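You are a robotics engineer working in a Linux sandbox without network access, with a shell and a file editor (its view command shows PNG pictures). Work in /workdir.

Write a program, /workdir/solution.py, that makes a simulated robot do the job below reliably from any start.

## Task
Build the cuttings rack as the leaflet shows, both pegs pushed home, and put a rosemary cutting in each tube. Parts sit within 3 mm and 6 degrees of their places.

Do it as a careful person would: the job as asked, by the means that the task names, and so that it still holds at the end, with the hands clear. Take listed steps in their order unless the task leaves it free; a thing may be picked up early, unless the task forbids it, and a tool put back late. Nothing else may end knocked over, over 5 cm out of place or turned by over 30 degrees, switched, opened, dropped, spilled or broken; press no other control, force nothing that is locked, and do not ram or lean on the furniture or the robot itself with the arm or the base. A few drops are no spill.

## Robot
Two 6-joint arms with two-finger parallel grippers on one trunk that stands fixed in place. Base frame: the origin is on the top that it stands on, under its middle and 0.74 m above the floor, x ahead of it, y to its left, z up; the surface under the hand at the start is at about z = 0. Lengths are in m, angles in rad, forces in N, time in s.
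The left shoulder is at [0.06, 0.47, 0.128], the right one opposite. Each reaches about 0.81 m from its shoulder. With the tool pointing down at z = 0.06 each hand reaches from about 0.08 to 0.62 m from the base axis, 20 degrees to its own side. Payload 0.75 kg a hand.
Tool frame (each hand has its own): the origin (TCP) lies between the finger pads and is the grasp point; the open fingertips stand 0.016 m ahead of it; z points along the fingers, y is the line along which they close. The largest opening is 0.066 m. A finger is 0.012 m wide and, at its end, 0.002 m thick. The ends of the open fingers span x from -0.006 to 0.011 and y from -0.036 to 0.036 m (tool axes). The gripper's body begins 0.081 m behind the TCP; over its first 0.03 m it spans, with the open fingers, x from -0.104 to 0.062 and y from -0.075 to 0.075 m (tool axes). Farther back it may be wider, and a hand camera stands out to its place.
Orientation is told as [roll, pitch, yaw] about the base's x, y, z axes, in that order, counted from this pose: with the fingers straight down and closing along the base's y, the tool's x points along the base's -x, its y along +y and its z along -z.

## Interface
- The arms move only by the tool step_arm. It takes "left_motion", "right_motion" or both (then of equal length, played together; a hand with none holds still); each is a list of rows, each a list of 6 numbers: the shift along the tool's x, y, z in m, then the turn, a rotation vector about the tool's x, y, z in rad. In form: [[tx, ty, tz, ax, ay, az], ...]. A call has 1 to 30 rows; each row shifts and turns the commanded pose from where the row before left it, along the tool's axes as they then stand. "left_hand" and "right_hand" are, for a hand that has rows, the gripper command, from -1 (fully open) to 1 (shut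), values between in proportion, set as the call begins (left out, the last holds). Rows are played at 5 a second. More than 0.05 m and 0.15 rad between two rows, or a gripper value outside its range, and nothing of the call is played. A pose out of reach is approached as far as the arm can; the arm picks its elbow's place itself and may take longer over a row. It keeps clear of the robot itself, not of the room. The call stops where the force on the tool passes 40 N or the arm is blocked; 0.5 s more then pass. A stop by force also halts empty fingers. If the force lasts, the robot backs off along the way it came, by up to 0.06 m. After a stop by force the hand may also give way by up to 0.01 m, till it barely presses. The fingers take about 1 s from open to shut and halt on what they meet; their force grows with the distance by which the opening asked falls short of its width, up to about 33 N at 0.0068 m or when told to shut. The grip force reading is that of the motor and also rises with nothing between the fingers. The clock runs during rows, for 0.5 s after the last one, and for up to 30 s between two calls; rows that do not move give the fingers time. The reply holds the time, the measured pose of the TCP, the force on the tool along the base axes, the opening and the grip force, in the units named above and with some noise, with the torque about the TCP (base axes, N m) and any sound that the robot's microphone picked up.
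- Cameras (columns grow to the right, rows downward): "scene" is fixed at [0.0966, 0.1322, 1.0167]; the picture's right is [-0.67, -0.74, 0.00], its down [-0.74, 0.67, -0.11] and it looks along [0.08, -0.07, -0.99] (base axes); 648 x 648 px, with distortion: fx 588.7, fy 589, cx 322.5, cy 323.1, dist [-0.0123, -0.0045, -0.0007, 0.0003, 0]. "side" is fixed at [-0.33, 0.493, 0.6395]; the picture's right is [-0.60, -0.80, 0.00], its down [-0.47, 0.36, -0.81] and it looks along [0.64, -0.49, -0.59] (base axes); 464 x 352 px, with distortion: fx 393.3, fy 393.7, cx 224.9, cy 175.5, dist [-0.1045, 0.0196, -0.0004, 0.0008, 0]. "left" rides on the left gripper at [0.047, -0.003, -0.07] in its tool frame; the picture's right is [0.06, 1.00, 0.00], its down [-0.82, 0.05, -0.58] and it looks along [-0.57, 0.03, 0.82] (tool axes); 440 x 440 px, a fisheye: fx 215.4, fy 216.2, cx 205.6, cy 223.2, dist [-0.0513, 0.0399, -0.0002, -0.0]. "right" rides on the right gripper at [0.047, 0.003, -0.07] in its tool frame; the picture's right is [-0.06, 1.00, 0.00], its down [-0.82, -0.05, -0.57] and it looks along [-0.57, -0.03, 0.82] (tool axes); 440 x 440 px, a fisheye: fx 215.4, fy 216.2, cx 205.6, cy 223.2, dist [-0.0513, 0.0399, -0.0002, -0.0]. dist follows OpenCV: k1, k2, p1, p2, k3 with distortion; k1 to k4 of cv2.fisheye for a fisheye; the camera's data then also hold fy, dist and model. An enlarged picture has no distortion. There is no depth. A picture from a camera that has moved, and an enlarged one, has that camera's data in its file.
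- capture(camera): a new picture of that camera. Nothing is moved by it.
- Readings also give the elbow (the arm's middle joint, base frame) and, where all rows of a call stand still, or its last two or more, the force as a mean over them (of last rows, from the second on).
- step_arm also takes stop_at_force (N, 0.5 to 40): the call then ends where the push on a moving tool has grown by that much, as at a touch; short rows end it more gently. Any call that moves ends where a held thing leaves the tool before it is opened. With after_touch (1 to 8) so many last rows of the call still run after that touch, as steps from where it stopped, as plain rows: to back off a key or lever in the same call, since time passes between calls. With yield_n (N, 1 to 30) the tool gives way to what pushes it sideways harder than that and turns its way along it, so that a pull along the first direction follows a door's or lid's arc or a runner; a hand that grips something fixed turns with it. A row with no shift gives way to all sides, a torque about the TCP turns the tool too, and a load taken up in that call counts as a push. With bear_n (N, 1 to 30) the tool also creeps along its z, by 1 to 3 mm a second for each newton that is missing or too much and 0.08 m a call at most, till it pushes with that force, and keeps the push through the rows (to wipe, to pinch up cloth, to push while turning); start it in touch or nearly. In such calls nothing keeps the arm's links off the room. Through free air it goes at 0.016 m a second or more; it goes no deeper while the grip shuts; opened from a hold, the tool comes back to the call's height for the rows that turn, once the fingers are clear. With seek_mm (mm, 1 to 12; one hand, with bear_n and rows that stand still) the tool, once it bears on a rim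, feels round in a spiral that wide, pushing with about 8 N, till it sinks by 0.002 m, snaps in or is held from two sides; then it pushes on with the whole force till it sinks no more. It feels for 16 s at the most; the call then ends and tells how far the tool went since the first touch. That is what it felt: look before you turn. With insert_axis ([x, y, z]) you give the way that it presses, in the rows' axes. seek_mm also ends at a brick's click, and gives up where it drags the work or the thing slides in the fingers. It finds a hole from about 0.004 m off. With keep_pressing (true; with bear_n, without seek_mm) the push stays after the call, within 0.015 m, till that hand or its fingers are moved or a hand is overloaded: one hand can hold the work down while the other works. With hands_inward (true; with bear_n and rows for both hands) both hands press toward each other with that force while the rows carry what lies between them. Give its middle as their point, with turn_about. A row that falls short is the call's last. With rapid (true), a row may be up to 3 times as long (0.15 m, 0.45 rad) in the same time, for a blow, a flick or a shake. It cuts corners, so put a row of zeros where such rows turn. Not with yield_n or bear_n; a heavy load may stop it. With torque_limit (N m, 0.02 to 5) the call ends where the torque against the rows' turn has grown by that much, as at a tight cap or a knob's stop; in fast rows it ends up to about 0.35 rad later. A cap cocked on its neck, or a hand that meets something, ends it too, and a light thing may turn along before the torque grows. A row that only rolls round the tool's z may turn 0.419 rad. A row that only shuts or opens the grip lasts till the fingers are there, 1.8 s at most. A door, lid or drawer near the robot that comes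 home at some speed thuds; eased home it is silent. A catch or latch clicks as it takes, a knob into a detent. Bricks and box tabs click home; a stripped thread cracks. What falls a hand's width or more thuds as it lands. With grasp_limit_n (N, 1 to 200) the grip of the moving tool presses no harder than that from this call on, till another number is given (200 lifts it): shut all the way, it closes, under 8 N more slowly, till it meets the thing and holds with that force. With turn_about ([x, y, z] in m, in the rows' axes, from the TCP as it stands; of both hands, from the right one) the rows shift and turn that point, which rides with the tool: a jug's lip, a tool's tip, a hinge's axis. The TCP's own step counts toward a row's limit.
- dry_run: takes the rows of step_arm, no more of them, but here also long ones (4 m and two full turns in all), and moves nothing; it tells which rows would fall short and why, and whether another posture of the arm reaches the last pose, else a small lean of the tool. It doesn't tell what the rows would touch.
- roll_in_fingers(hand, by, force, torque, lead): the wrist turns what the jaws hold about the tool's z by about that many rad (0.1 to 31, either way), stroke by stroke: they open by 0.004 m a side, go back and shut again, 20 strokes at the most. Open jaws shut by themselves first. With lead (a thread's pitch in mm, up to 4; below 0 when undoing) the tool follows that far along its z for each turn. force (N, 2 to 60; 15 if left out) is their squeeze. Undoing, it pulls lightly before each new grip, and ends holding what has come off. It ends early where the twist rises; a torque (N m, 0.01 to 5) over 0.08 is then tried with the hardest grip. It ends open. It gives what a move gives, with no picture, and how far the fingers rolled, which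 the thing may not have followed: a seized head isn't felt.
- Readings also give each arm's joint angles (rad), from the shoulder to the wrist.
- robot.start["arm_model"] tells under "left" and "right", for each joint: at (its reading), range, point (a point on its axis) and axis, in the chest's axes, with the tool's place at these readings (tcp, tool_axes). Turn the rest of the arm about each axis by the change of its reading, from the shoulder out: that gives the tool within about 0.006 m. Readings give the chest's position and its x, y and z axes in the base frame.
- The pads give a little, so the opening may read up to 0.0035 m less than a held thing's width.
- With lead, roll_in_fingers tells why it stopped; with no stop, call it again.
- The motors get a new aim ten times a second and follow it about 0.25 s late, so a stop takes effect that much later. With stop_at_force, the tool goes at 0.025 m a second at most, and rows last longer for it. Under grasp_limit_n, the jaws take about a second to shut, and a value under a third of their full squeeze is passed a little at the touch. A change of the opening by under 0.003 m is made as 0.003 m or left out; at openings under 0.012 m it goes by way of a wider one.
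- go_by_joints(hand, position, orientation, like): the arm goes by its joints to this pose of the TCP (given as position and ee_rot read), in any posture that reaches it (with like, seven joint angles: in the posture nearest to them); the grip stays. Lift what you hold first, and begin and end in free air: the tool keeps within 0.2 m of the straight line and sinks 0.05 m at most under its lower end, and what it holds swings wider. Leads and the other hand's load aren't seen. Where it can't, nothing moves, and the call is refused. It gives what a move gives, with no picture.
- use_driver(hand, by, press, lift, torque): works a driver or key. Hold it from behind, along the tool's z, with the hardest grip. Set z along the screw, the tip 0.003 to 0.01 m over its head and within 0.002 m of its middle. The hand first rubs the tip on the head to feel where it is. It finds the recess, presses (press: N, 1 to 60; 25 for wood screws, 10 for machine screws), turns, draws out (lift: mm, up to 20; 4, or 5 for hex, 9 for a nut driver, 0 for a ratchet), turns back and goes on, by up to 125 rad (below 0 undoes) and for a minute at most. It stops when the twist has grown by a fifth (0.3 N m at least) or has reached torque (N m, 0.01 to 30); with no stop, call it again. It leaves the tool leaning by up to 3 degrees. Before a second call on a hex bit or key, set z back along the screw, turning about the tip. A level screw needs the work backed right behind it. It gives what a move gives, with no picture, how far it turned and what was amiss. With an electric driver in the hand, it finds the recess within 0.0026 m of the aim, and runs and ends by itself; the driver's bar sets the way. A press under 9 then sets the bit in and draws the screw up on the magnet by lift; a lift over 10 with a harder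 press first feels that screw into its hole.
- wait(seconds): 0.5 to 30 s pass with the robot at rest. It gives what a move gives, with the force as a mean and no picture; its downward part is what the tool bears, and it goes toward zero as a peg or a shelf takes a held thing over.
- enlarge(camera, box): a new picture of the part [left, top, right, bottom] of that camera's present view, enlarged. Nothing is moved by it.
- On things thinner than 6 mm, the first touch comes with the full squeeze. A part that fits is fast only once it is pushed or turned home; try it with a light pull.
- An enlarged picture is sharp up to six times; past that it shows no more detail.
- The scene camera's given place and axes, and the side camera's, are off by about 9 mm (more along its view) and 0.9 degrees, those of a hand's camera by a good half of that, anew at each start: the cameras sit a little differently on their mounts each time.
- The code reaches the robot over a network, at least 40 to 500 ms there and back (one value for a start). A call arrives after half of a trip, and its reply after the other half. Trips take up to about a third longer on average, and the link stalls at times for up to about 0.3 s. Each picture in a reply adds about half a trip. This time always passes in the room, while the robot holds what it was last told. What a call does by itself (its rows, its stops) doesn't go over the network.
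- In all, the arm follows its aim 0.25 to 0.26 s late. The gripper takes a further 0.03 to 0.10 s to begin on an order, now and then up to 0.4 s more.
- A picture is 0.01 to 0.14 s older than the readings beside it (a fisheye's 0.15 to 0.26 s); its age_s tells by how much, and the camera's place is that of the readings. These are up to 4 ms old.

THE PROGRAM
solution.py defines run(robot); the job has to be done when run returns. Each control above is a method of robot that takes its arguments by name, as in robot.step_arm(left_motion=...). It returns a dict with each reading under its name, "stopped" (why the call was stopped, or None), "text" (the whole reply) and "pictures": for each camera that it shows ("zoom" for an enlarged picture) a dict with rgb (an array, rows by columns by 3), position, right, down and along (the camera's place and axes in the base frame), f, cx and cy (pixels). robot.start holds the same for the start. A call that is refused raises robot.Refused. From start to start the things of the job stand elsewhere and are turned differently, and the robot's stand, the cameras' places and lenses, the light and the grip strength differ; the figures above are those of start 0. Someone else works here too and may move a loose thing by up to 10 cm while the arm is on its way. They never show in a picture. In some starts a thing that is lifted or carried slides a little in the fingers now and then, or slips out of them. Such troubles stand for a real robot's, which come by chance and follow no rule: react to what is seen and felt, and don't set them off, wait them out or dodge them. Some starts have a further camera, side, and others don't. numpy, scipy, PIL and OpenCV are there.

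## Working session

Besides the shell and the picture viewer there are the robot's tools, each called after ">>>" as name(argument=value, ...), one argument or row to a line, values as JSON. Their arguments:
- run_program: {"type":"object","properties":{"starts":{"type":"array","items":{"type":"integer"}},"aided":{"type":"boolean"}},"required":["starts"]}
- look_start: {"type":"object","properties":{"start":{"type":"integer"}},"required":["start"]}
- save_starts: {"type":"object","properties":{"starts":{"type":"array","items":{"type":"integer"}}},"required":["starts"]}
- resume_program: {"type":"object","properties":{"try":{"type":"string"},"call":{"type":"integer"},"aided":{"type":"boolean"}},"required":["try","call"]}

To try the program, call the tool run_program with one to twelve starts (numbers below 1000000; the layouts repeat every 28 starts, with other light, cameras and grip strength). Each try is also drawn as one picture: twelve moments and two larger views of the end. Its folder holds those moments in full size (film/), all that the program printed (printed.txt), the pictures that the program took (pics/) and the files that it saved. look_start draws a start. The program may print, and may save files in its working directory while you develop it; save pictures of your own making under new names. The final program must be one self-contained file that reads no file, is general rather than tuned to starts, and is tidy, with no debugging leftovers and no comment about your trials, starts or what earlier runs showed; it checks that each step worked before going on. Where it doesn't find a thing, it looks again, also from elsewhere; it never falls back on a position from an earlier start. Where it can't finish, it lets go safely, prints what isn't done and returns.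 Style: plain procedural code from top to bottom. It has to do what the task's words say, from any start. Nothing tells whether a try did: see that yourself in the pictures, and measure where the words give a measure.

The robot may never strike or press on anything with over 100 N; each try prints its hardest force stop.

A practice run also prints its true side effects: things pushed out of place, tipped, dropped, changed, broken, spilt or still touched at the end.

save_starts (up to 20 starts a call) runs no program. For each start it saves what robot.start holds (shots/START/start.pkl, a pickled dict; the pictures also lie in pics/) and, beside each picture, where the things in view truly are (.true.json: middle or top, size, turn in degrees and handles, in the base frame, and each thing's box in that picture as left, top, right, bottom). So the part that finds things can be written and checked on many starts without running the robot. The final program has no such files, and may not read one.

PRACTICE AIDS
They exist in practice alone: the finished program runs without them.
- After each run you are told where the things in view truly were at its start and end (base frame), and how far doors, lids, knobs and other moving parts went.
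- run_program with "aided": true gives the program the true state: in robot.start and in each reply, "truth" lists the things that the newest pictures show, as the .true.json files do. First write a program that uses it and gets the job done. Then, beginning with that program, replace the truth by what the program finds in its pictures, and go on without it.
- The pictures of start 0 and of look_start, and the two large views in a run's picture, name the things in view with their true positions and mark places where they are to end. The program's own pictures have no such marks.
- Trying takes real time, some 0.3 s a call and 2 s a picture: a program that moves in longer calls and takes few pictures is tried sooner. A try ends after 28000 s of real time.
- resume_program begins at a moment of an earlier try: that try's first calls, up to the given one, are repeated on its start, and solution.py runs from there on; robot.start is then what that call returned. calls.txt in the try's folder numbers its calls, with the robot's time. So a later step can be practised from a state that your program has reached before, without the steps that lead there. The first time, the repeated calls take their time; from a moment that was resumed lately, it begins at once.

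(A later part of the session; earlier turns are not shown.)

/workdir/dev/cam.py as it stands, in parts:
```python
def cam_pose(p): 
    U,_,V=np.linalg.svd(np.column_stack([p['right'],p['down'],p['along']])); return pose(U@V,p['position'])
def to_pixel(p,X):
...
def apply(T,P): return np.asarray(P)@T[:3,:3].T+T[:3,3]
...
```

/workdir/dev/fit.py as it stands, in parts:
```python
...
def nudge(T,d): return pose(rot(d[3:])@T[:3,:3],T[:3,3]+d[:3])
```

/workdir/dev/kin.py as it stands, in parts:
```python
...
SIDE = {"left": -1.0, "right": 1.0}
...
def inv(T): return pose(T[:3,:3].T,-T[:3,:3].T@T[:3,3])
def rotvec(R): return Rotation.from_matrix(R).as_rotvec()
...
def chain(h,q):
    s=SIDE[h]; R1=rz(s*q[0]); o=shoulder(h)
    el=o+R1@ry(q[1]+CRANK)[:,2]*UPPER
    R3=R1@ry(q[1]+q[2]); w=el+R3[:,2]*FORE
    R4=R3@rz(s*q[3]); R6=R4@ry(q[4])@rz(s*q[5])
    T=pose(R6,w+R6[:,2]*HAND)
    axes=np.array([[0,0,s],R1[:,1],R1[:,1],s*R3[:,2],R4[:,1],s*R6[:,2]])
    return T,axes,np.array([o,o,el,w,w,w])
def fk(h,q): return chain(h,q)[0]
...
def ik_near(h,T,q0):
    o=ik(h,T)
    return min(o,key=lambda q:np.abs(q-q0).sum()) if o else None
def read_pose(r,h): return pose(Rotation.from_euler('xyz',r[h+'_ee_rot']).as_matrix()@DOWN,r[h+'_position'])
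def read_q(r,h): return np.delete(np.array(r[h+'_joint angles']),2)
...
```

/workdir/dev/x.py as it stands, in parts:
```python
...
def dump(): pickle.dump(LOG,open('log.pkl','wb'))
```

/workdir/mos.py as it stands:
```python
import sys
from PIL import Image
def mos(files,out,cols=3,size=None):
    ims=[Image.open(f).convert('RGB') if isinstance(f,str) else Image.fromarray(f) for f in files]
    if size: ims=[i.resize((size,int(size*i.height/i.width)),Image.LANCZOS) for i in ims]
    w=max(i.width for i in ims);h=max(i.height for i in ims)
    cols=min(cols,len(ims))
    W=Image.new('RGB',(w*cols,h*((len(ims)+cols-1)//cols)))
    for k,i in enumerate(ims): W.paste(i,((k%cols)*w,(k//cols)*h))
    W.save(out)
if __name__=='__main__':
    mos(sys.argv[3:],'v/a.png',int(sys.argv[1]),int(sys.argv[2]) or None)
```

View /workdir/start0/pics/000_scene.png

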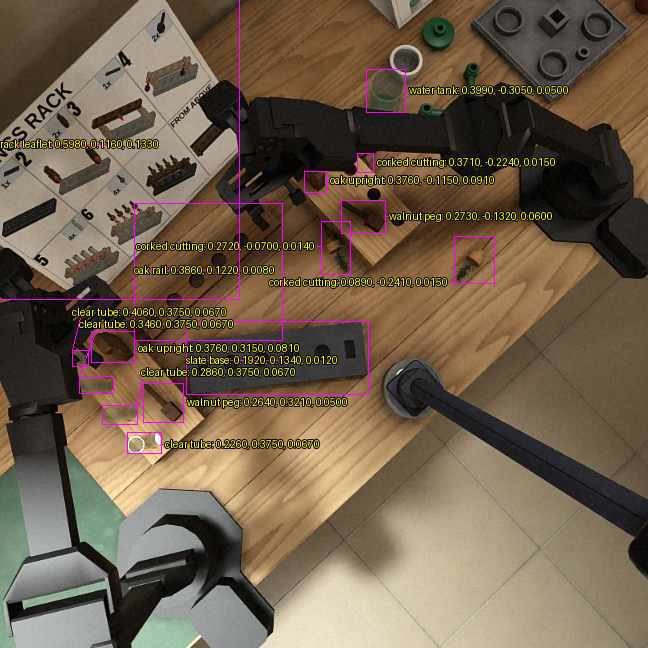

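```bash
cd /workdir; cat > lib.py <<'E'
import sys; sys.path.insert(0,'/workdir')
for f in ('kin','cam','shape','fit','dbg'): exec(open(f'/workdir/dev/{f}.py').read())
from mos import mos
np.set_printoptions(precision=3,suppress=True,linewidth=200)
E
cat > b1.py <<'E'
from lib import *
def feats(h,q):
    T,a,p=chain(h,q)
    pts=[(p[1]+p[2])/2,(p[2]+p[3])/2,p[3],T[:3,3],apply(T,[-0.1,0,-0.2]) ]
    last=[1,2,2,5,5]
    return np.array([[a[j]@np.cross(c-p[j],[0,0,-9.81]) if l>=j else 0 for c,l in zip(pts,last)] for j in range(6)])
D=[]
for s in (13,14,16,20,21,25):
    L=pickle.load(open(f'runs/008_start{s}/log.pkl','rb'))
    for e in L:
        if 'dir' in e:
            h=e['h']; q=read_q(e['r'],h); qt=ik_near(h,read_pose(e['r'],h),q); qc=ik_near(h,e['cmd'],q)
            D.append((s,h,qc,qt,e['dir'],feats(h,qt),q))
print(len(D))
print('q-qt',np.mean([d[6]-d[3] for d in D],0),np.std([d[6]-d[3] for d in D],0))
for j in range(6):
    for sg in (1,-1):
        E=[d for d in D if d[4][j]==sg]
        y=np.array([d[2][j]-d[3][j] for d in E]); F=np.array([d[5][j] for d in E])
        A=np.column_stack([np.ones(len(y)),F])
        c=np.linalg.lstsq(A,y,rcond=1e-6)[0]
        print(j+1,sg,'mean %.4f sd %.4f -> %.4f'%(y.mean(),y.std(),(y-A@c).std()),c*1000, ' by start',np.array([[ (y-A@c)[[d[0]==s and d[1]==h for d in E]].mean()*1000 for h in SIDE] for s in (13,14,16,20,21,25)]).round(1).ravel())
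pickle.dump(D,open('fr.pkl','wb'))
E
python3 b1.py
```

```text
336
q-qt [ 0.     0.002 -0.002  0.     0.001 -0.001] [0.001 0.001 0.002 0.001 0.001 0.002]
1 1 mean 0.0029 sd 0.0037 -> 0.0037 [2.872 0.    0.    0.    0.    0.   ]  by start [ 0.4 -1.8  2.2  1.1  0.3  2.8 -1.8  0.4 -0.7 -0.  -2.  -0.9]
1 -1 mean -0.0030 sd 0.0038 -> 0.0038 [-2.963  0.     0.     0.     0.     0.   ]  by start [-1.2 -0.7  1.4  0.7  0.   2.4 -0.7  0.4  1.7 -0.  -2.7 -1.3]
2 1 mean 0.0009 sd 0.0051 -> 0.0037 [-61.484 -31.353 -16.986  28.733   0.119   0.906]  by start [ 0.5 -1.1  0.7  0.8  0.6 -0.  -1.5 -2.3  1.4  1.2 -0.6  0.4]
2 -1 mean -0.0298 sd 0.0101 -> 0.0040 [-46.359 -17.471 -11.763  11.417  -1.159   1.213]  by start [ 0.8  0.   3.   0.9  0.4 -1.1 -3.2  1.   1.3 -1.9  0.8 -2.1]
3 1 mean 0.0015 sd 0.0060 -> 0.0058 [ 70.295   0.     -9.029 -18.059  -0.954   0.025]  by start [-0.6  1.4 -2.  -0.2 -2.   0.9  0.9  1.3 -2.  -2.3  1.1  3.4]
3 -1 mean -0.0139 sd 0.0076 -> 0.0071 [109.285   0.    -16.38  -32.76   -2.118   0.847]  by start [-1.8  0.7  1.2 -2.8 -2.   0.3  5.6  4.4 -6.1 -1.8 -1.2  3.4]
4 1 mean 0.0038 sd 0.0044 -> 0.0040 [ 3.792  0.     0.     0.    -3.857 -0.152]  by start [-1.   0.5 -1.4 -1.3  1.  -2.4 -0.3  0.2  0.5  1.4  2.2  0.5]
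4 -1 mean -0.0035 sd 0.0051 -> 0.0047 [-3.13   0.     0.     0.    -4.384 -0.322]  by start [ 0.  -0.7 -2.1  0.1  0.  -1.5  1.   0.4  0.1 -2.1  2.1  2.7]
5 1 mean 0.0039 sd 0.0045 -> 0.0044 [ 2.647  0.     0.     0.    -0.295  1.792]  by start [-1.  -1.9 -1.4  0.8  0.9  0.6 -0.2 -0.9  3.1  1.3 -0.2 -1. ]
5 -1 mean -0.0064 sd 0.0046 -> 0.0046 [-5.458  0.     0.     0.    -0.58  -0.845]  by start [ 1.6 -0.1 -0.8  1.   1.   1.  -2.6 -1.7  2.2  2.2 -0.8 -3. ]
6 1 mean 0.0033 sd 0.0056 -> 0.0056 [ 3.236  0.     0.     0.    -0.    10.942]  by start [ 0.4  0.9  2.7 -0.8  0.7  3.5 -3.4 -0.6 -2.4  0.4 -3.   1.4]
6 -1 mean -0.0039 sd 0.0059 -> 0.0059 [-3.836  0.     0.     0.    -0.     6.516]  by start [-0.1  0.2  0.5  3.2 -0.1  3.3 -1.9 -0.7  1.3  0.4 -2.8 -3.3]
```

```bash
cd /workdir; cat > b2.py <<'E'
from lib import *
L=pickle.load(open('runs/008_start13/log.pkl','rb'))
P=[e for e in L if e['kind']=='pic']
print([(e['cam'],e['tag']) for e in P])
mos([e['pic']['rgb'] for e in P if e['tag']=='fing'][:6]+[e['pic']['rgb'] for e in P if e['tag']=='grip'],'v/a.png',4)
E
python3 b2.py
```

```text
[('left', 'fing'), ('left', 'fing'), ('left', 'fing'), ('left', 'fing'), ('left', 'fing'), ('left', 'fing'), ('right', 'fing'), ('right', 'fing'), ('right', 'fing'), ('right', 'fing'), ('right', 'fing'), ('right', 'fing'), ('right', 'grip'), ('right', 'grip'), ('right', 'grip'), ('right', 'grip'), ('right', 'grip'), ('right', 'grip')]
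```

View /workdir/v/a.png

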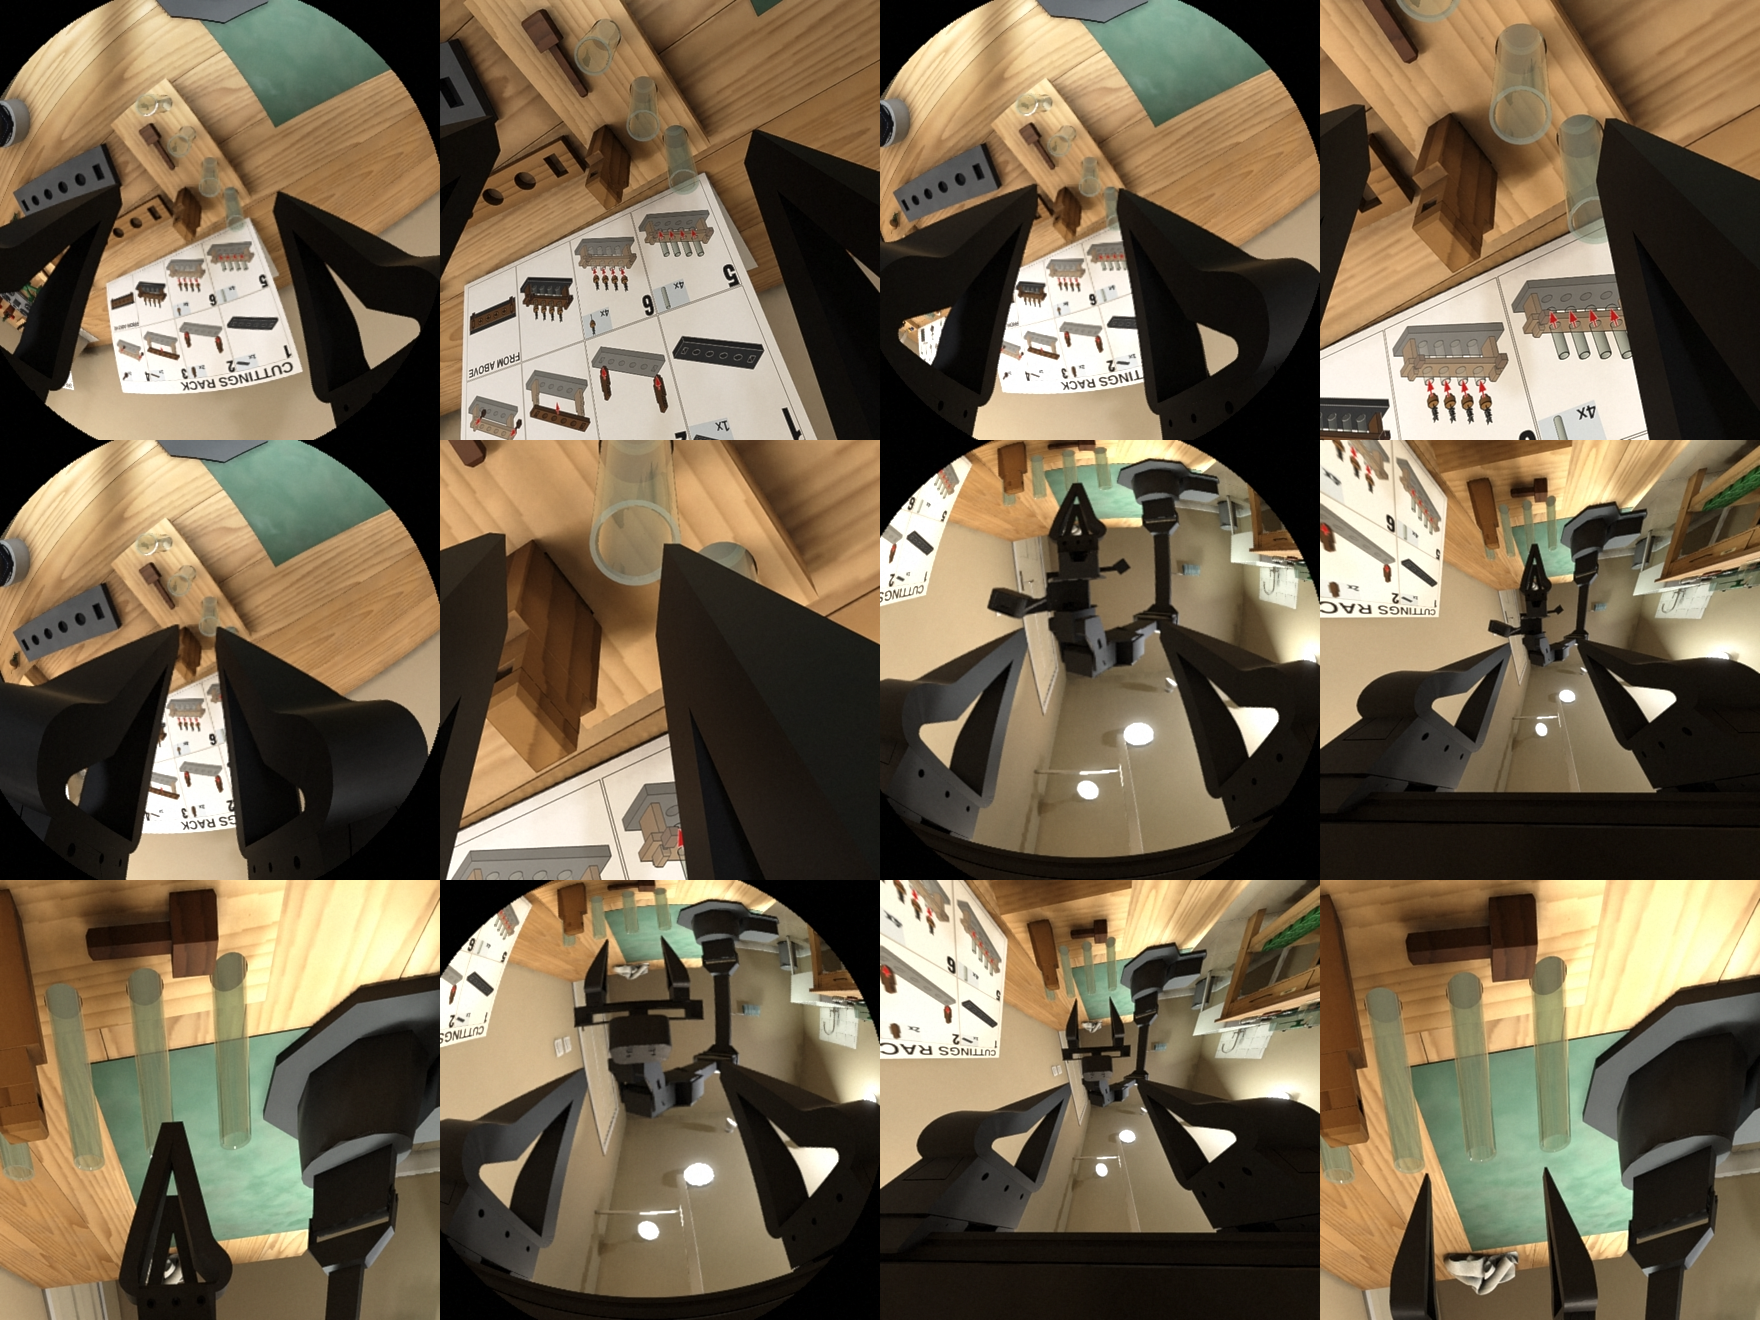

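```bash
cd /workdir; cat > b3.py <<'E'
from lib import *
D=pickle.load(open('fr.pkl','rb'))
np.set_printoptions(precision=1,suppress=True,linewidth=200)
for a,b in list(zip(D[::2],D[1::2]))[:28]:
    ea,eb=(a[2]-a[3])*1000,(b[2]-b[3])*1000
    print(a[1][0],np.round(a[3],1),'mid',(ea+eb)/2,'half',(ea-eb)/2*a[4])
M=np.array([((a[2]-a[3])+(b[2]-b[3]))/2 for a,b in zip(D[::2],D[1::2])])*1000
H=np.array([((a[2]-a[3])-(b[2]-b[3]))/2*a[4] for a,b in zip(D[::2],D[1::2])])*1000
print(M.mean(0),M.std(0),H.mean(0),H.std(0))
E
python3 b3.py
```

```text
l [ 0.9 -0.4  1.8 -0.   1.2 -0. ] mid [ -0.7 -10.2  -5.4   1.8  -2.6  -4.7] half [ 7.5 12.8  7.9 -1.3  5.7  6.5]
l [ 1.  -0.1  1.6 -0.1  1.8 -0.3] mid [  0.7 -17.5  -4.3  -0.9  -1.1  -0.6] half [ 4.8 15.4  7.   1.6  3.8  2.5]
l [1.  0.4 0.8 0.  2.1 0.1] mid [  2.6 -20.3 -11.6  -3.3   3.    0.3] half [ 3.8 21.5  5.1  2.9  6.   1.1]
l [ 1.1  0.3  1.3 -0.2  1.2  0.5] mid [  1.2 -22.7  -5.6  -1.1  -1.4  -0.2] half [ 2.6 22.8  5.2  6.   0.8  6.9]
l [ 1.2 -0.   1.7 -0.5  0.9  0.9] mid [ -1.4 -15.9 -10.4   0.9   1.7  -4.7] half [ 2.7 17.3  8.2  3.5  2.4  3.6]
l [ 1.1 -0.7  2.1 -0.2  1.5  0.7] mid [  0.1  -5.3 -11.4  -2.1   3.1   1.7] half [2.4 9.6 8.9 4.3 4.6 6.3]
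l [ 0.7 -0.4  1.9  0.   1.7  0.4] mid [ 0.4 -8.9 -7.8 -1.3  2.9  4.2] half [ 3.9 13.8  9.8  2.8  4.9  3.7]
l [ 1.2 -0.2  1.8 -0.1  1.2  0.2] mid [ -3.3 -13.4  -9.8   0.8   0.6  -3.2] half [ 3.  16.5  7.7  5.3  3.7  4.2]
l [ 0.8 -0.9  2.4  0.2  0.8 -0.2] mid [  7.3  -4.   -9.8 -10.    2.1  13.3] half [ 2.9 11.3  9.   2.   2.4  2.1]
l [ 1.5 -0.5  2.  -0.8  1.2  1.2] mid [-3.1 -8.8 -6.4 -3.9 -4.2 -0.3] half [ 6.4 12.1  7.8  1.5  2.3  1.3]
l [ 1.2  0.6  0.8 -0.   1.5  0.1] mid [ -1.8 -27.3  -4.5   0.2  -7.3  -1.9] half [ 2.6 18.  13.7  1.7  7.6  3.1]
l [ 0.9  0.2  1.2 -0.   1.9 -0.5] mid [ -0.1 -17.8  -6.5   0.7  -1.7  -0.5] half [ 4.1 17.4  7.2  4.   4.9  6. ]
l [ 1.3 -0.7  2.1 -0.2  1.2  0.3] mid [-6.8 -7.1 -4.1  2.7 -5.4 -6.1] half [ 0.2 11.1  9.   6.7  2.9  4.8]
l [ 1.1 -0.1  1.7 -0.1  1.4  0.7] mid [ -1.3 -14.5  -6.   -1.8  -2.5   0.6] half [ 5.1 15.7  7.5  4.6  1.9  0.8]
r [ 0.9 -0.3  1.8  0.   1.6 -0.6] mid [  0.4 -11.   -7.7  -1.2  -1.8   0.7] half [ 1.6 16.3 10.6  5.7  8.5  3.8]
r [ 0.9 -0.3  1.8 -0.   1.6  0.3] mid [-0.7 -9.  -8.8 -2.1  2.   0.7] half [ 3.2 11.5  6.   3.5  4.5  4.8]
r [ 1.3 -0.1  1.6 -0.1  1.2  0.3] mid [ -1.2 -13.7  -9.7   1.2  -0.6  -3.3] half [-0.  13.4 10.8  6.6  6.4  6.5]
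r [ 1.1 -0.8  2.1 -0.1  1.4  0.2] mid [-1.  -1.5 -7.4  1.2 -0.5 -2.5] half [ 7.1 10.6  6.8  8.4  5.9  5.5]
r [ 0.7  0.   1.6 -0.   1.5 -0.3] mid [ -1.3 -17.3  -9.   -1.8   2.5   0.9] half [ 2.3 16.4  8.1  3.1  3.7  3.3]
r [0.8 0.2 1.3 0.  1.6 0.5] mid [  1.5 -20.6  -5.9  -2.   -3.    3.3] half [ 1.2 18.3  8.6  1.6  2.9  2.7]
r [ 1.3  0.3  1.2 -0.4  0.9  0.6] mid [  0.5 -27.1   1.6  -7.  -11.3   5.4] half [ 1.3 19.1  7.8  8.2  2.1  6.6]
r [0.8 0.3 1.2 0.1 1.7 0.5] mid [ -0.8 -23.8  -1.4   3.5  -1.9   1.7] half [ 2.2 18.6  5.6  2.8  3.   2.7]
r [ 1.1 -0.1  1.6 -0.   1.6  0.2] mid [ -1.3 -16.3  -4.8  -0.    0.2  -0.2] half [ 2.8 13.1 10.6  3.6  5.8  6.1]
r [ 0.9  0.1  1.3 -0.   1.9 -0.1] mid [  0.2 -17.3  -5.4   0.5  -2.4   0.8] half [ 2.9 18.7  6.5  3.8  5.3  1.4]
r [ 1.1 -0.5  2.1 -0.4  1.3  0.9] mid [-4.7 -9.6 -4.8  0.2 -5.2 -4.2] half [ 2.  13.6  6.9  2.8  2.7  1.5]
r [ 0.9  0.5  0.7  0.1  1.7 -0.5] mid [ -3.2 -29.2  -2.1   3.9  -0.9   1.8] half [ 2.3 18.1  3.   0.5  1.7  3.1]
r [ 0.9 -0.1  1.5 -0.1  2.  -0.4] mid [ -3.5 -17.9  -0.3  -0.8  -2.    0.2] half [ 2.4 15.8  9.2  5.7  4.8  1.1]
r [ 1.2 -0.4  1.9 -0.2  1.4  0.6] mid [ -2.9 -13.6  -1.5  -1.1  -5.1  -1.9] half [ 2.4 13.   8.8  4.3  2.8  4.8]
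[ -0.  -14.5  -6.2   0.1  -1.3  -0.3] [3.2 7.1 6.2 3.9 4.  4.7] [ 2.9 15.4  7.7  3.7  5.2  3.6] [2.  3.6 2.8 2.7 2.1 3.3]
```

```bash
cd /workdir; cat > b4.py <<'E'
from lib import *
D=pickle.load(open('fr.pkl','rb'))
def lev(h,q):
    T,a,p=chain(h,q); c=T[:3,3]-0.13*T[:3,2]
    return np.cross(c-p,[0,0,-1.0]).__mul__(a).sum(1)
M=np.array([((a[2]-a[3])+(b[2]-b[3]))/2 for a,b in zip(D[::2],D[1::2])])
H=np.array([((a[2]-a[3])-(b[2]-b[3]))/2*a[4] for a,b in zip(D[::2],D[1::2])])
Lv=np.array([lev(a[1],a[3]) for a in D[::2]])
np.set_printoptions(precision=4)
for j in range(6):
    A=np.column_stack([np.ones(len(M)),Lv[:,j]]); c=np.linalg.lstsq(A,M[:,j],rcond=1e-6)[0]
    B=np.column_stack([np.ones(len(M)),np.abs(Lv[:,j])]); d=np.linalg.lstsq(B,H[:,j],rcond=1e-6)[0]
    print(j+1,'lever',Lv[:,j].min().round(3),Lv[:,j].max().round(3),'mid',c,(M[:,j]-A@c).std().round(4),'half',d,(H[:,j]-B@d).std().round(4))
    if j in(1,2):
        A=np.column_stack([np.ones(len(M)),Lv[:,1],Lv[:,2],Lv[:,4]]); c=np.linalg.lstsq(A,M[:,j],rcond=1e-6)[0]; print('    ',c,(M[:,j]-A@c).std())
        R=M[:,j]-A@c
print(np.corrcoef((M-np.column_stack([np.ones(len(M)),Lv])@np.linalg.lstsq(np.column_stack([np.ones(len(M)),Lv]),M,rcond=1e-6)[0]).T).round(2))
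print(np.array([H[k*14:(k+1)*14].mean(0) for k in range(12)]))
E
python3 b4.py
cat > b5.py <<'E'
from lib import *
from scipy.optimize import least_squares
data=[]
for s in (13,14,16,20,21,25):
    L=pickle.load(open(f'runs/008_start{s}/log.pkl','rb')); last=None
    for e in L:
        if e['kind']!='pic': last=e; continue
        if e['tag']!='fing' or 'model' in e['pic']: continue
        h=e['cam']; p=e['pic']; M=inv(read_pose(last['r'],h))@cam_pose(p)
        data.append(dict(s=s,h=h,pic=p,M=M,op=last['r'][h+'_opening']))
for d in data[::3]: print(d['s'],d['h'],d['M'][:3,3]*1000,np.degrees(rotvec(d['M'][:3,:3])),d['pic']['f'],d['op'])
pickle.dump(data,open('fing.pkl','wb'))
mos([d['pic']['rgb'] for d in data[2::3]],'v/a.png',4,330)
E
python3 b5.py
```

```text
1 lever 0.0 0.0 mid [-0.  0.] 0.0032 half [0.0029 0.    ] 0.002
2 lever 0.124 0.576 mid [ 0.0053 -0.0617] 0.0035 half [0.0058 0.0298] 0.0021
     [-0.0341 -0.0594  0.1279 -0.0969] 0.0033497331836672807
3 lever 0.258 0.352 mid [ 0.0185 -0.0782] 0.0061 half [-0.0025  0.0322] 0.0027
     [ 0.054   0.0032 -0.2027  0.1562] 0.005979451126025638
4 lever -0.044 0.048 mid [ 0.0004 -0.1253] 0.0034 half [0.0035 0.0102] 0.0027
5 lever -0.015 0.053 mid [-0.001  -0.0136] 0.004 half [ 0.0052 -0.0038] 0.0021
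6 lever -0.0 0.0 mid [-0.0003  0.    ] 0.0047 half [0.0036 0.    ] 0.0033
[[ 1.    0.06 -0.07 -0.65  0.07  0.83]
 [ 0.06  1.   -0.84  0.02  0.54  0.05]
 [-0.07 -0.84  1.    0.01 -0.81 -0.06]
 [-0.65  0.02  0.01  1.    0.01 -0.8 ]
 [ 0.07  0.54 -0.81  0.01  1.    0.05]
 [ 0.83  0.05 -0.06 -0.8   0.05  1.  ]]
[[0.0037 0.0154 0.0081 0.0033 0.0038 0.0038]
 [0.0024 0.0155 0.0078 0.0043 0.0043 0.0039]
 [0.0033 0.0144 0.0061 0.004  0.0048 0.0047]
 [0.0031 0.015  0.0091 0.003  0.0051 0.0017]
 [0.0031 0.0161 0.0076 0.0041 0.0052 0.0041]
 [0.0031 0.0152 0.0083 0.0032 0.0049 0.0038]
 [0.0023 0.0146 0.0053 0.003  0.0064 0.0028]
 [0.0029 0.0134 0.006  0.0036 0.0056 0.0037]
 [0.0017 0.0149 0.0099 0.0039 0.0055 0.0018]
 [0.0029 0.0174 0.0073 0.0053 0.0047 0.0037]
 [0.0033 0.0157 0.0089 0.0037 0.0054 0.0035]
 [0.0031 0.0167 0.0078 0.0025 0.0062 0.0061]]
13 left [ 46.352  -2.268 -71.149] [-28.055 -26.538  83.606] 331.4 0.066
13 right [ 47.501   2.694 -70.135] [-26.728 -28.448  90.199] 331.4 0.066
14 left [ 48.258  -4.429 -71.205] [-28.058 -26.51   83.633] 331.4 0.066
14 right [ 46.66    3.305 -70.345] [-26.766 -28.567  90.215] 331.4 0.066
16 left [ 46.456  -1.39  -71.493] [-28.021 -26.4    83.643] 331.4 0.0659
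16 right [ 47.332   2.675 -70.337] [-26.807 -28.476  90.28 ] 331.4 0.0659
20 left [ 47.057  -2.096 -70.956] [-28.178 -26.441  83.591] 331.4 0.066
20 right [ 47.111   2.666 -70.127] [-26.857 -28.567  90.167] 331.4 0.066
21 left [ 46.757  -1.29  -70.961] [-28.114 -26.452  83.726] 331.4 0.0659
21 right [ 47.485   2.629 -70.337] [-26.915 -28.57   90.253] 331.4 0.0659
25 left [ 47.101  -1.619 -70.821] [-28.066 -26.483  83.621] 331.4 0.0659
25 right [ 47.299   2.437 -70.411] [-26.896 -28.599  90.196] 331.4 0.0659
```

View /workdir/v/a.png

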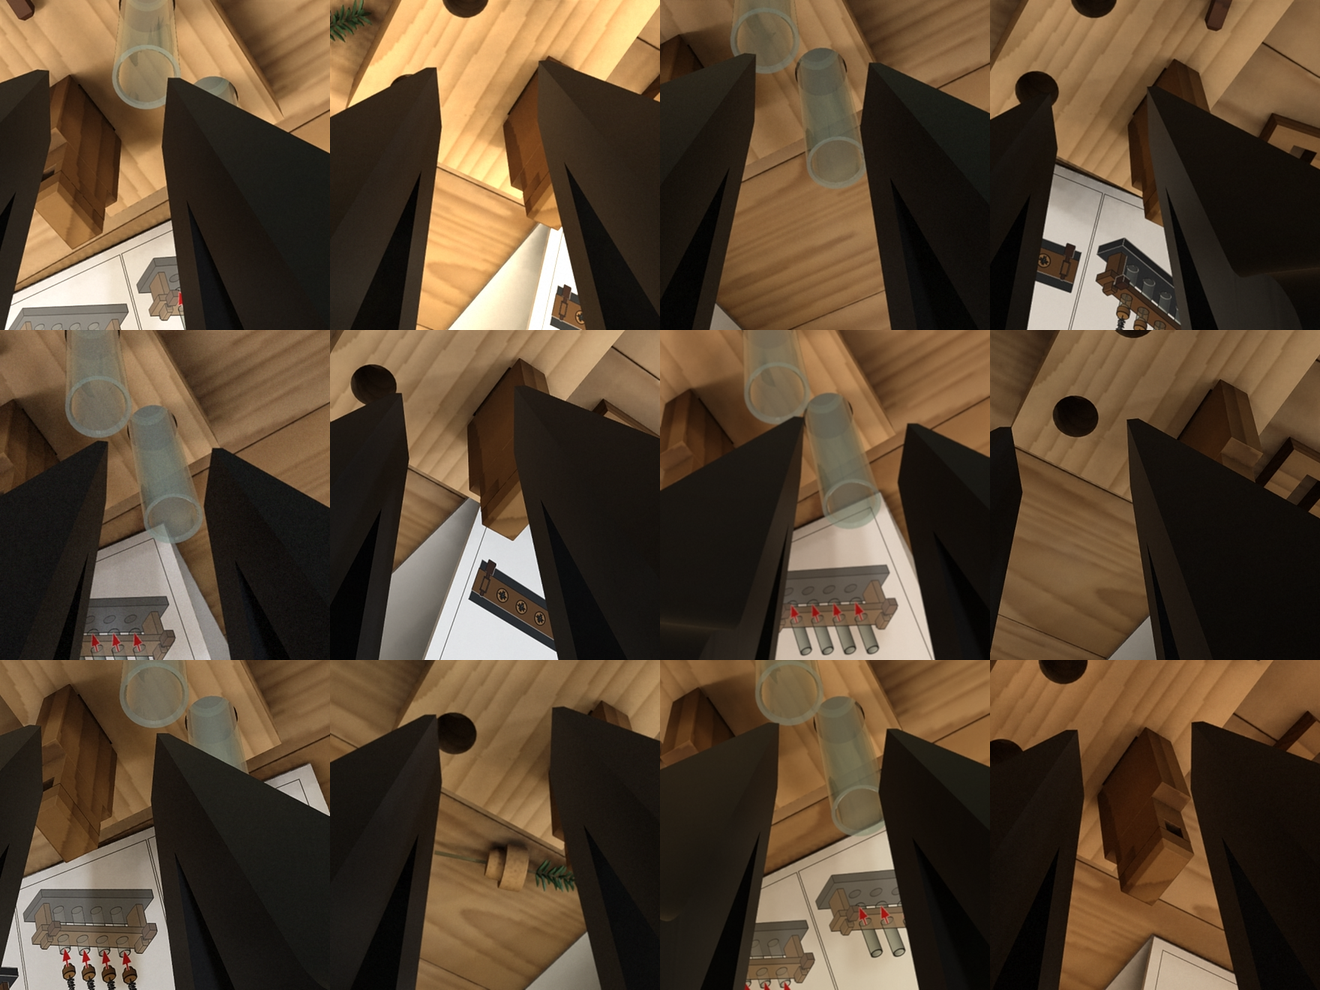

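```bash
cd /workdir; cat > b6.py <<'E'
from lib import *
np.set_printoptions(precision=2)
L=pickle.load(open('runs/007_start13/log.pkl','rb')); last={}
n=0
for e in L:
    if e['kind']!='pic': last[e['h']]=e; continue
    h=e['cam']
    if h not in last or 'model' not in e['pic']: continue
    r=last[h]['r']; Tr=read_pose(r,h); Tq=fk(h,read_q(r,h)); C=cam_pose(e['pic'])
    n+=1
    if n%2: print(h[0],last[h]['kind'],'cam in read',(inv(Tr)@C)[:3,3]*1000,'cam in fk',(inv(Tq)@C)[:3,3]*1000,'read-fk',(Tr-Tq)[:3,3]*1000,np.degrees(rotvec(Tr[:3,:3]@Tq[:3,:3].T)))
print()
for s in (13,14):
  L=pickle.load(open(f'runs/008_start{s}/log.pkl','rb'))
  for e in [e for e in L if e['kind']!='pic'][2:18]:
    h=e['h']; r=e['r']; Tr=read_pose(r,h); Tq=fk(h,read_q(r,h)); print(h[0],r['time'],r[h+'_position'],'read-fk',(Tr-Tq)[:3,3]*1000,np.degrees(rotvec(Tr[:3,:3]@Tq[:3,:3].T)))
E
python3 b6.py
```

```text
r wait cam in read [ 47.7    2.97 -70.16] cam in fk [ 47.8    3.67 -70.32] read-fk [-0.46 -0.18  0.1 ] [ 0.04  0.04 -0.17]
r wait cam in read [ 47.33   2.55 -70.08] cam in fk [ 47.63   2.39 -70.05] read-fk [-0.15 -0.25 -0.11] [ 0.   -0.08 -0.05]
r wait cam in read [ 47.59   3.21 -70.41] cam in fk [ 47.77   3.37 -70.07] read-fk [-0.02  0.04 -0.37] [ 0.02  0.07 -0.13]
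r wait cam in read [ 47.73   3.05 -70.13] cam in fk [ 48.11   3.41 -69.82] read-fk [-0.33 -0.32 -0.3 ] [ 0.03  0.02 -0.06]
r wait cam in read [ 47.43   2.38 -70.23] cam in fk [ 48.15   2.14 -70.2 ] read-fk [-0.74  0.08  0.  ] [0.03 0.01 0.11]
r wait cam in read [ 48.     2.91 -70.18] cam in fk [ 48.43   2.98 -70.75] read-fk [-0.35 -0.31  0.55] [ 0.06  0.02 -0.01]
r wait cam in read [ 47.69   2.79 -70.02] cam in fk [ 48.37   3.2  -70.37] read-fk [-0.65 -0.49  0.22] [-0.01 -0.05  0.03]
r wait cam in read [ 47.61   2.61 -70.2 ] cam in fk [ 47.97   2.57 -70.51] read-fk [-0.38 -0.24  0.19] [ 0.02  0.   -0.05]
r wait cam in read [ 47.31   2.52 -70.15] cam in fk [ 47.23   2.56 -70.02] read-fk [ 0.1  -0.07 -0.09] [ 0.01 -0.   -0.07]
r wait cam in read [ 47.78   2.66 -70.56] cam in fk [ 48.25   2.54 -70.19] read-fk [-0.01 -0.42 -0.55] [-0.05 -0.02 -0.08]
r wait cam in read [ 47.33   2.7  -70.26] cam in fk [ 47.88   2.93 -70.  ] read-fk [-0.12 -0.4  -0.27] [ 0.09 -0.02 -0.06]
r wait cam in read [ 47.51   2.98 -70.12] cam in fk [ 48.     2.85 -70.69] read-fk [-0.09 -0.51  0.55] [ 0.13 -0.01  0.03]
r wait cam in read [ 47.62   3.06 -70.01] cam in fk [ 48.05   3.22 -70.29] read-fk [-0.16 -0.19  0.43] [ 0.12  0.01 -0.1 ]
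r wait cam in read [ 47.65   2.32 -69.85] cam in fk [ 47.81   2.16 -70.06] read-fk [-0.22 -0.11  0.19] [ 0.04  0.01 -0.05]
l wait cam in read [ 46.07  -1.99 -70.28] cam in fk [ 46.08  -1.91 -70.59] read-fk [0.16 0.14 0.51] [-0.14 -0.12  0.11]
l wait cam in read [ 46.14  -1.7  -70.33] cam in fk [ 46.39  -1.59 -70.74] read-fk [-0.13  0.39  0.3 ] [-0.02 -0.01  0.06]
l wait cam in read [ 45.79  -2.61 -70.72] cam in fk [ 45.8   -2.35 -70.11] read-fk [ 0.3   0.43 -0.42] [ 0.1  -0.14  0.05]
l wait cam in read [ 46.46  -1.81 -70.79] cam in fk [ 46.48  -2.08 -70.84] read-fk [-0.07 -0.02  0.19] [-0.11 -0.05  0.13]
l wait cam in read [ 47.    -1.77 -70.92] cam in fk [ 47.43  -2.02 -70.98] read-fk [-0.2   0.39  0.02] [-0.02 -0.04  0.04]
l wait cam in read [ 47.1  -1.6 -70.7] cam in fk [ 47.81  -1.62 -71.6 ] read-fk [0.16 0.67 0.93] [-0.02 -0.09  0.09]
l wait cam in read [ 46.47  -1.94 -70.83] cam in fk [ 46.85  -1.86 -70.56] read-fk [-0.07  0.39 -0.3 ] [ 0.02 -0.04  0.09]
l wait cam in read [ 46.99  -1.29 -71.04] cam in fk [ 47.52  -1.78 -71.4 ] read-fk [-0.35  0.56  0.34] [-0.04 -0.02  0.07]
l wait cam in read [ 46.17  -2.3  -71.17] cam in fk [ 46.75  -2.39 -71.68] read-fk [-0.35  0.04  0.7 ] [-0.18 -0.13 -0.02]
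l wait cam in read [ 47.1   -1.66 -71.02] cam in fk [ 47.29  -2.25 -70.78] read-fk [-0.6   0.21 -0.26] [0.03 0.01 0.02]
l wait cam in read [ 46.14  -1.85 -70.76] cam in fk [ 46.82  -1.99 -70.49] read-fk [-0.44  0.4  -0.36] [-0.06  0.02  0.1 ]
r goj cam in read [ 46.92   3.19 -70.12] cam in fk [ 47.06   3.95 -70.05] read-fk [-0.72 -0.   -0.03] [ 0.08  0.01 -0.03]

l 7.3 [0.2983, 0.3019, 0.2963] read-fk [-0.52  0.24 -0.43] [0.01 0.03 0.11]
l 8.6 [0.2983, 0.3014, 0.2965] read-fk [-0.18  0.22 -0.23] [0.01 0.03 0.11]
l 10.7 [0.2985, 0.3012, 0.2967] read-fk [-0.48  0.37 -0.03] [-0.05 -0.06  0.11]
l 12.7 [0.2988, 0.301, 0.2969] read-fk [-0.29  0.25 -0.12] [-0.02 -0.01  0.11]
l 14.9 [0.2989, 0.3009, 0.297] read-fk [-0.19  0.15 -0.02] [-0.05 -0.06  0.11]
l 18.8 [0.2715, 0.2011, 0.2925] read-fk [ 0.12 -0.1  -0.23] [-0.03 -0.07  0.06]
l 20.1 [0.2583, 0.1851, 0.3192] read-fk [-0.5  -0.02 -0.13] [-0.06 -0.03  0.  ]
l 24.1 [0.235, 0.2159, 0.2443] read-fk [-0.41 -0.1   0.2 ] [-0.16 -0.04  0.09]
l 25.4 [0.2165, 0.2069, 0.2435] read-fk [-0.35 -0.12  0.18] [-0.11  0.06  0.08]
l 29.9 [0.2633, 0.1103, 0.3062] read-fk [-0.38  0.24  0.23] [-0.1  0.   0. ]
l 31.2 [0.2778, 0.1294, 0.294] read-fk [-0.66  0.37  0.1 ] [0.01 0.02 0.09]
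l 36.5 [0.3467, 0.0464, 0.2214] read-fk [-0.12  0.54  0.37] [-0.02 -0.03  0.12]
l 37.7 [0.3214, 0.0392, 0.2338] read-fk [0.13 0.67 0.81] [-0.01 -0.12  0.07]
l 40.8 [0.309, 0.0755, 0.2495] read-fk [ 0.31  0.8  -0.6 ] [ 0.05 -0.02  0.12]
l 42.1 [0.2995, 0.0862, 0.2515] read-fk [-0.13  0.59  0.61] [-0.06 -0.11  0.09]
l 45.8 [0.1778, 0.3074, 0.2439] read-fk [ 0.09  0.17 -0.54] [-0.02 -0.02  0.13]
l 7.5 [0.2991, 0.3029, 0.2962] read-fk [-0.14 -0.01  0.32] [-0.09 -0.1   0.03]
l 8.8 [0.2989, 0.3024, 0.2966] read-fk [-0.23  0.12  0.14] [-0.09 -0.1   0.03]
l 11.3 [0.3004, 0.301, 0.2967] read-fk [-0.42  0.27 -0.31] [-0.02 -0.02  0.03]
l 13.6 [0.3004, 0.3009, 0.2966] read-fk [-0.55  0.27 -0.11] [-0.05 -0.06  0.03]
l 15.8 [0.3005, 0.3007, 0.2967] read-fk [-0.45  0.07 -0.01] [-0.05 -0.06  0.03]
l 21.4 [0.3106, 0.019, 0.2411] read-fk [0.32 0.7  0.02] [-0.04 -0.05  0.13]
l 22.7 [0.329, 0.0204, 0.2748] read-fk [-0.12  0.73  0.35] [-0.07  0.06  0.07]
l 29.5 [0.2288, 0.2799, 0.2379] read-fk [-0.24  0.12 -0.75] [-0.07  0.08  0.09]
l 33.0 [0.1713, 0.2934, 0.2272] read-fk [-0.35  0.24 -0.61] [-0.07  0.02  0.09]
l 34.3 [0.1573, 0.2937, 0.2283] read-fk [-0.27 -0.04 -0.41] [-0.13  0.09  0.03]
l 41.1 [0.3445, 0.0532, 0.2741] read-fk [-0.25  0.03  0.07] [-0.08  0.02  0.02]
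l 42.5 [0.3116, 0.0369, 0.2693] read-fk [-0.06  0.22 -0.13] [-0.12 -0.05  0.15]
l 43.8 [0.3445, 0.0381, 0.2715] read-fk [-0.73 -0.12  0.67] [-0.03 -0.09 -0.1 ]
l 47.8 [0.3737, 0.1619, 0.2799] read-fk [ 0.03 -0.05  0.26] [-0.05 -0.08 -0.03]
l 49.1 [0.3828, 0.185, 0.2638] read-fk [-0.72 -0.   -0.06] [ 0.06  0.03 -0.  ]
l 55.9 [0.3868, 0.0568, 0.2413] read-fk [-0.56  0.2   0.74] [-0.04 -0.12 -0.03]
```

```bash
cd /workdir; cat > b7.py <<'E'
from lib import *
from scipy.optimize import least_squares
np.set_printoptions(precision=2)
cal=pickle.load(open('cal13.pkl','rb')); S=pickle.load(open('shots/13/start.pkl','rb'))
MOUNT={h:inv(read_pose(S,h))@cam_pose(S['pictures'][h]) for h in SIDE}
for h in SIDE:
    D=[c for c in cal if c['h']==h]
    for name in ('cam','read','q'):
        def res(x,full=False):
            R=[]
            for c in D:
                q0=read_q(c['r'],h); q=q0 if name=='q' else ik_near(h,c['C0']@inv(MOUNT[h]) if name=='cam' else read_pose(c['r'],h),q0)
                C=nudge(np.eye(4),x[12:18]*([0.005]*3+[0.01]*3))@fk(h,q+x[:6]*0.03)@nudge(np.eye(4),x[6:12]*([0.005]*3+[0.01]*3))@MOUNT[h]
                R.append(np.r_[(c['C'][:3,3]-C[:3,3])*1000,np.degrees(rotvec(c['C'][:3,:3]@C[:3,:3].T))])
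            R=np.array(R)
            return R if full else np.r_[(R/([0.5]*3+[0.1]*3)).ravel(),x]
        x=least_squares(res,np.zeros(18)).x; R=res(x,True)
        print(h,name,'rms',R.std(0),x[:6]*30,x[6:9]*5,x[9:12]*10,x[12:15]*5,x[15:]*10)
E
python3 b7.py
cat > b8.py <<'E'
from lib import *
from scipy.optimize import least_squares
np.set_printoptions(precision=2)
data=pickle.load(open('fing.pkl','rb'))
# finger as frustum: tip (z=16): x0,x1,yin,yout ; at z=-14: x0,x1,yin,yout
def mk(g):
    rings=[np.array([[x1,yo,z],[x0,yo,z],[x0,yi,z],[x1,yi,z]])*MM for z,(x0,x1,yi,yo) in ((-14,g[4:8]),(16,g[:4]))]
    return rings
def contour(d):
    g=cv2.GaussianBlur(d['pic']['rgb'].astype(np.float32).max(2),(0,0),0.7)
    return g
g=np.array([-3,9,-0.5,1.5,-12,18,0.5,10.]); X=np.zeros((12,6)); SD=np.array([0.003]*3+[0.005]*3)
def edges(g,op):
    a,b=mk(g); out=[]
    for s in (1,-1):
        f=lambda p:(p+[0,op/2,0])*[1,s,1]
        out+=[(f(b[3]),f(a[3])),(f(b[2]),f(b[3])),(f(b[1]),f(b[2])),(f(b[0]),f(b[1])),(f(b[0]),f(a[0])),(f(b[1]),f(a[1])),(f(b[2]),f(a[2])),(f(b[0]),f(b[3]))]
    return out
def poly(d,g,x,s):
    P=(np.vstack(mk(g))+[0,d['op']/2,0])*[1,s,1]
    u=to_pixel(d['pic'],apply(inv(nudge(d['M'],x*SD)),P)); return u[ConvexHull(u).vertices],u
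def sd(poly,U):
    n=np.roll(poly,-1,0)-poly; n=n[:,::-1]*[1,-1]; n/=np.linalg.norm(n,axis=1,keepdims=True)
    return ((U[:,None]-poly)*n).sum(2).max(1)
for d in data:
    v=contour(d); dark=np.percentile(v,15); th=dark+0.33*(np.percentile(v[:80],50)-dark)
    big=cv2.resize(v,None,fx=3,fy=3,interpolation=cv2.INTER_LINEAR)<th
    big=cv2.morphologyEx(big.astype(np.uint8),cv2.MORPH_OPEN,np.ones((3,3)))
    n,lab,st,_=cv2.connectedComponentsWithStats(big); keep=np.isin(lab,[i for i in range(1,n) if st[i,4]>40000])
    U=(np.vstack([c[:,0] for c in cv2.findContours(keep.astype(np.uint8),cv2.RETR_EXTERNAL,cv2.CHAIN_APPROX_NONE)[0]])+0.5)/3-0.5
    d['U']=U[(U.min(1)>3)&(U.max(1)<436)][::9]
for it,(win,free) in enumerate(((60,0),(30,0),(15,1),(6,1),(3,1),(2,1))):
    for d in data:
        k=data.index(d)//3 if 0 else [id(e) for e in data].index(id(d))//3; d['k']=k; d['use']=[]
        for s in (1,-1):
            p,u=poly(d,g,X[k],s); tip=u[4:].mean(0); L=np.linalg.norm(u[:4]-tip,axis=1).min()
            U=d['U']; d['use'].append(U[(np.abs(sd(p,U))<win)&(np.linalg.norm(U-tip,axis=1)<0.85*L)&(U[:,1]<u[3,1])])
    def one(d,g,x): return np.concatenate([sd(poly(d,g,x,s)[0],U) for s,U in zip((1,-1),d['use'])])
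    if not free:
        for k in range(12): X[k]=least_squares(lambda x:np.r_[np.concatenate([one(d,g,x) for d in data[3*k:3*k+3]])/win*3,x],X[k],loss='cauchy').x
    else:
        z=least_squares(lambda z:np.r_[np.concatenate([np.arctan(one(d,z[:8],z[8+6*d['k']:14+6*d['k']])/win*3) for d in data]),z[8:]*1.5],np.r_[g,X.ravel()],max_nfev=8).x
        g=z[:8]; X=z[8:].reshape(12,6)
    r=np.concatenate([one(d,g,X[d['k']]) for d in data]); print(it,len(r),np.median(np.abs(r)),g)
print(X*SD*1000, X.mean(0)*SD*1000)
ims=[]
for d in data[:6]+data[-6:]:
    im=d['pic']['rgb'].copy()
    for s in (1,-1): cv2.polylines(im,[np.round(poly(d,g,X[d['k']],s)[0]*16).astype(np.int32)],True,(0,255,0),1,cv2.LINE_AA,4)
    ims.append(im)
mos(ims,'v/a.png',4,380)
E
python3 b8.py
```

```text
left cam rms [0.39 0.25 0.35 0.06 0.09 0.04] [-10.57   5.    -7.27  20.34  29.6  -63.03] [-3.    4.66  6.98] [ 2.87 11.55  7.  ] [ 0.86 -0.05 -3.22] [ 0.98 -2.92 -0.44]
left read rms [0.36 0.27 0.33 0.07 0.09 0.05] [-11.47   4.29  -6.81  20.81  28.68 -63.4 ] [-2.04  4.65  7.89] [ 1.54 11.12  7.04] [ 1.35 -0.14 -2.1 ] [ 0.84 -1.53 -1.29]
left q rms [0.4  0.31 0.41 0.1  0.09 0.06] [-11.65   4.88  -5.22  21.23  28.2  -62.48] [-2.03  4.61  8.38] [ 1.36 10.68  6.94] [ 1.55 -0.23 -0.94] [-0.92 -3.15 -1.67]
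right cam rms [0.45 0.35 0.24 0.05 0.08 0.04] [-4.24 -9.6  -2.1  15.79 11.79 32.37] [ 2.26 -3.1  -6.9 ] [ 3.51 -5.04  3.6 ] [ 1.53 -0.89 -0.61] [ 0.32 11.11  2.19]
right read rms [0.45 0.28 0.3  0.06 0.08 0.05] [ -3.66 -10.25  -1.83  15.68  12.09  31.9 ] [ 2.1  -2.95 -6.78] [ 2.01 -5.52  3.54] [ 1.35 -1.36 -0.65] [-0.74 12.14  1.81]
right q rms [0.49 0.27 0.36 0.05 0.1  0.06] [ -4.17 -10.72  -0.4   16.08  11.73  32.18] [ 2.38 -2.9  -6.26] [ 1.73 -6.07  3.58] [ 1.38 -1.2   0.12] [-0.2  11.48  1.84]
0 1152 2.487384853827965 [ -3.    9.   -0.5   1.5 -12.   18.    0.5  10. ]
1 1557 1.997441817891339 [ -3.    9.   -0.5   1.5 -12.   18.    0.5  10. ]
2 1590 0.8221839276563914 [-55.59   8.24  -0.03   1.55 -12.    13.58   0.86  16.96]
3 189 1.039228507435169 [-12.28  66.16   0.64   1.55 -12.88  13.58  -0.98  16.96]
4 342 0.5667555273005571 [  3.77  66.82   0.6   29.52 -62.91  -5.06  -1.38  38.7 ]
5 643 0.46320729194035426 [  1.88 151.4    0.52  29.52 -31.59  21.27  -1.31  38.7 ]
[[-0.59  2.83  8.16 -0.6   1.25 -1.59]
 [ 0.6  -3.27 -4.85 -0.33 -0.39  2.27]
 [-0.96  0.17  3.55  4.76  0.23  0.98]
 [ 1.35 -0.03  0.37 -0.24  0.32  0.07]
 [ 0.14 -1.33  0.1  -0.69  0.07 -0.28]
 [ 0.08  0.88  2.61  3.04  0.29  1.04]
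 [-2.22  0.3  -0.43  0.01 -0.52 -0.21]
 [-0.    0.01  0.37  0.05  0.04 -0.02]
 [ 0.93  3.03  5.31 -1.91  0.95 -0.7 ]
 [-0.34 -3.92  3.99  3.94  0.16 -1.87]
 [ 0.9  -6.23  0.03  0.81  0.26  1.34]
 [ 0.8  -1.24  4.38  1.35  0.7  -0.86]] [ 0.06 -0.73  1.97  0.85  0.28  0.01]
```

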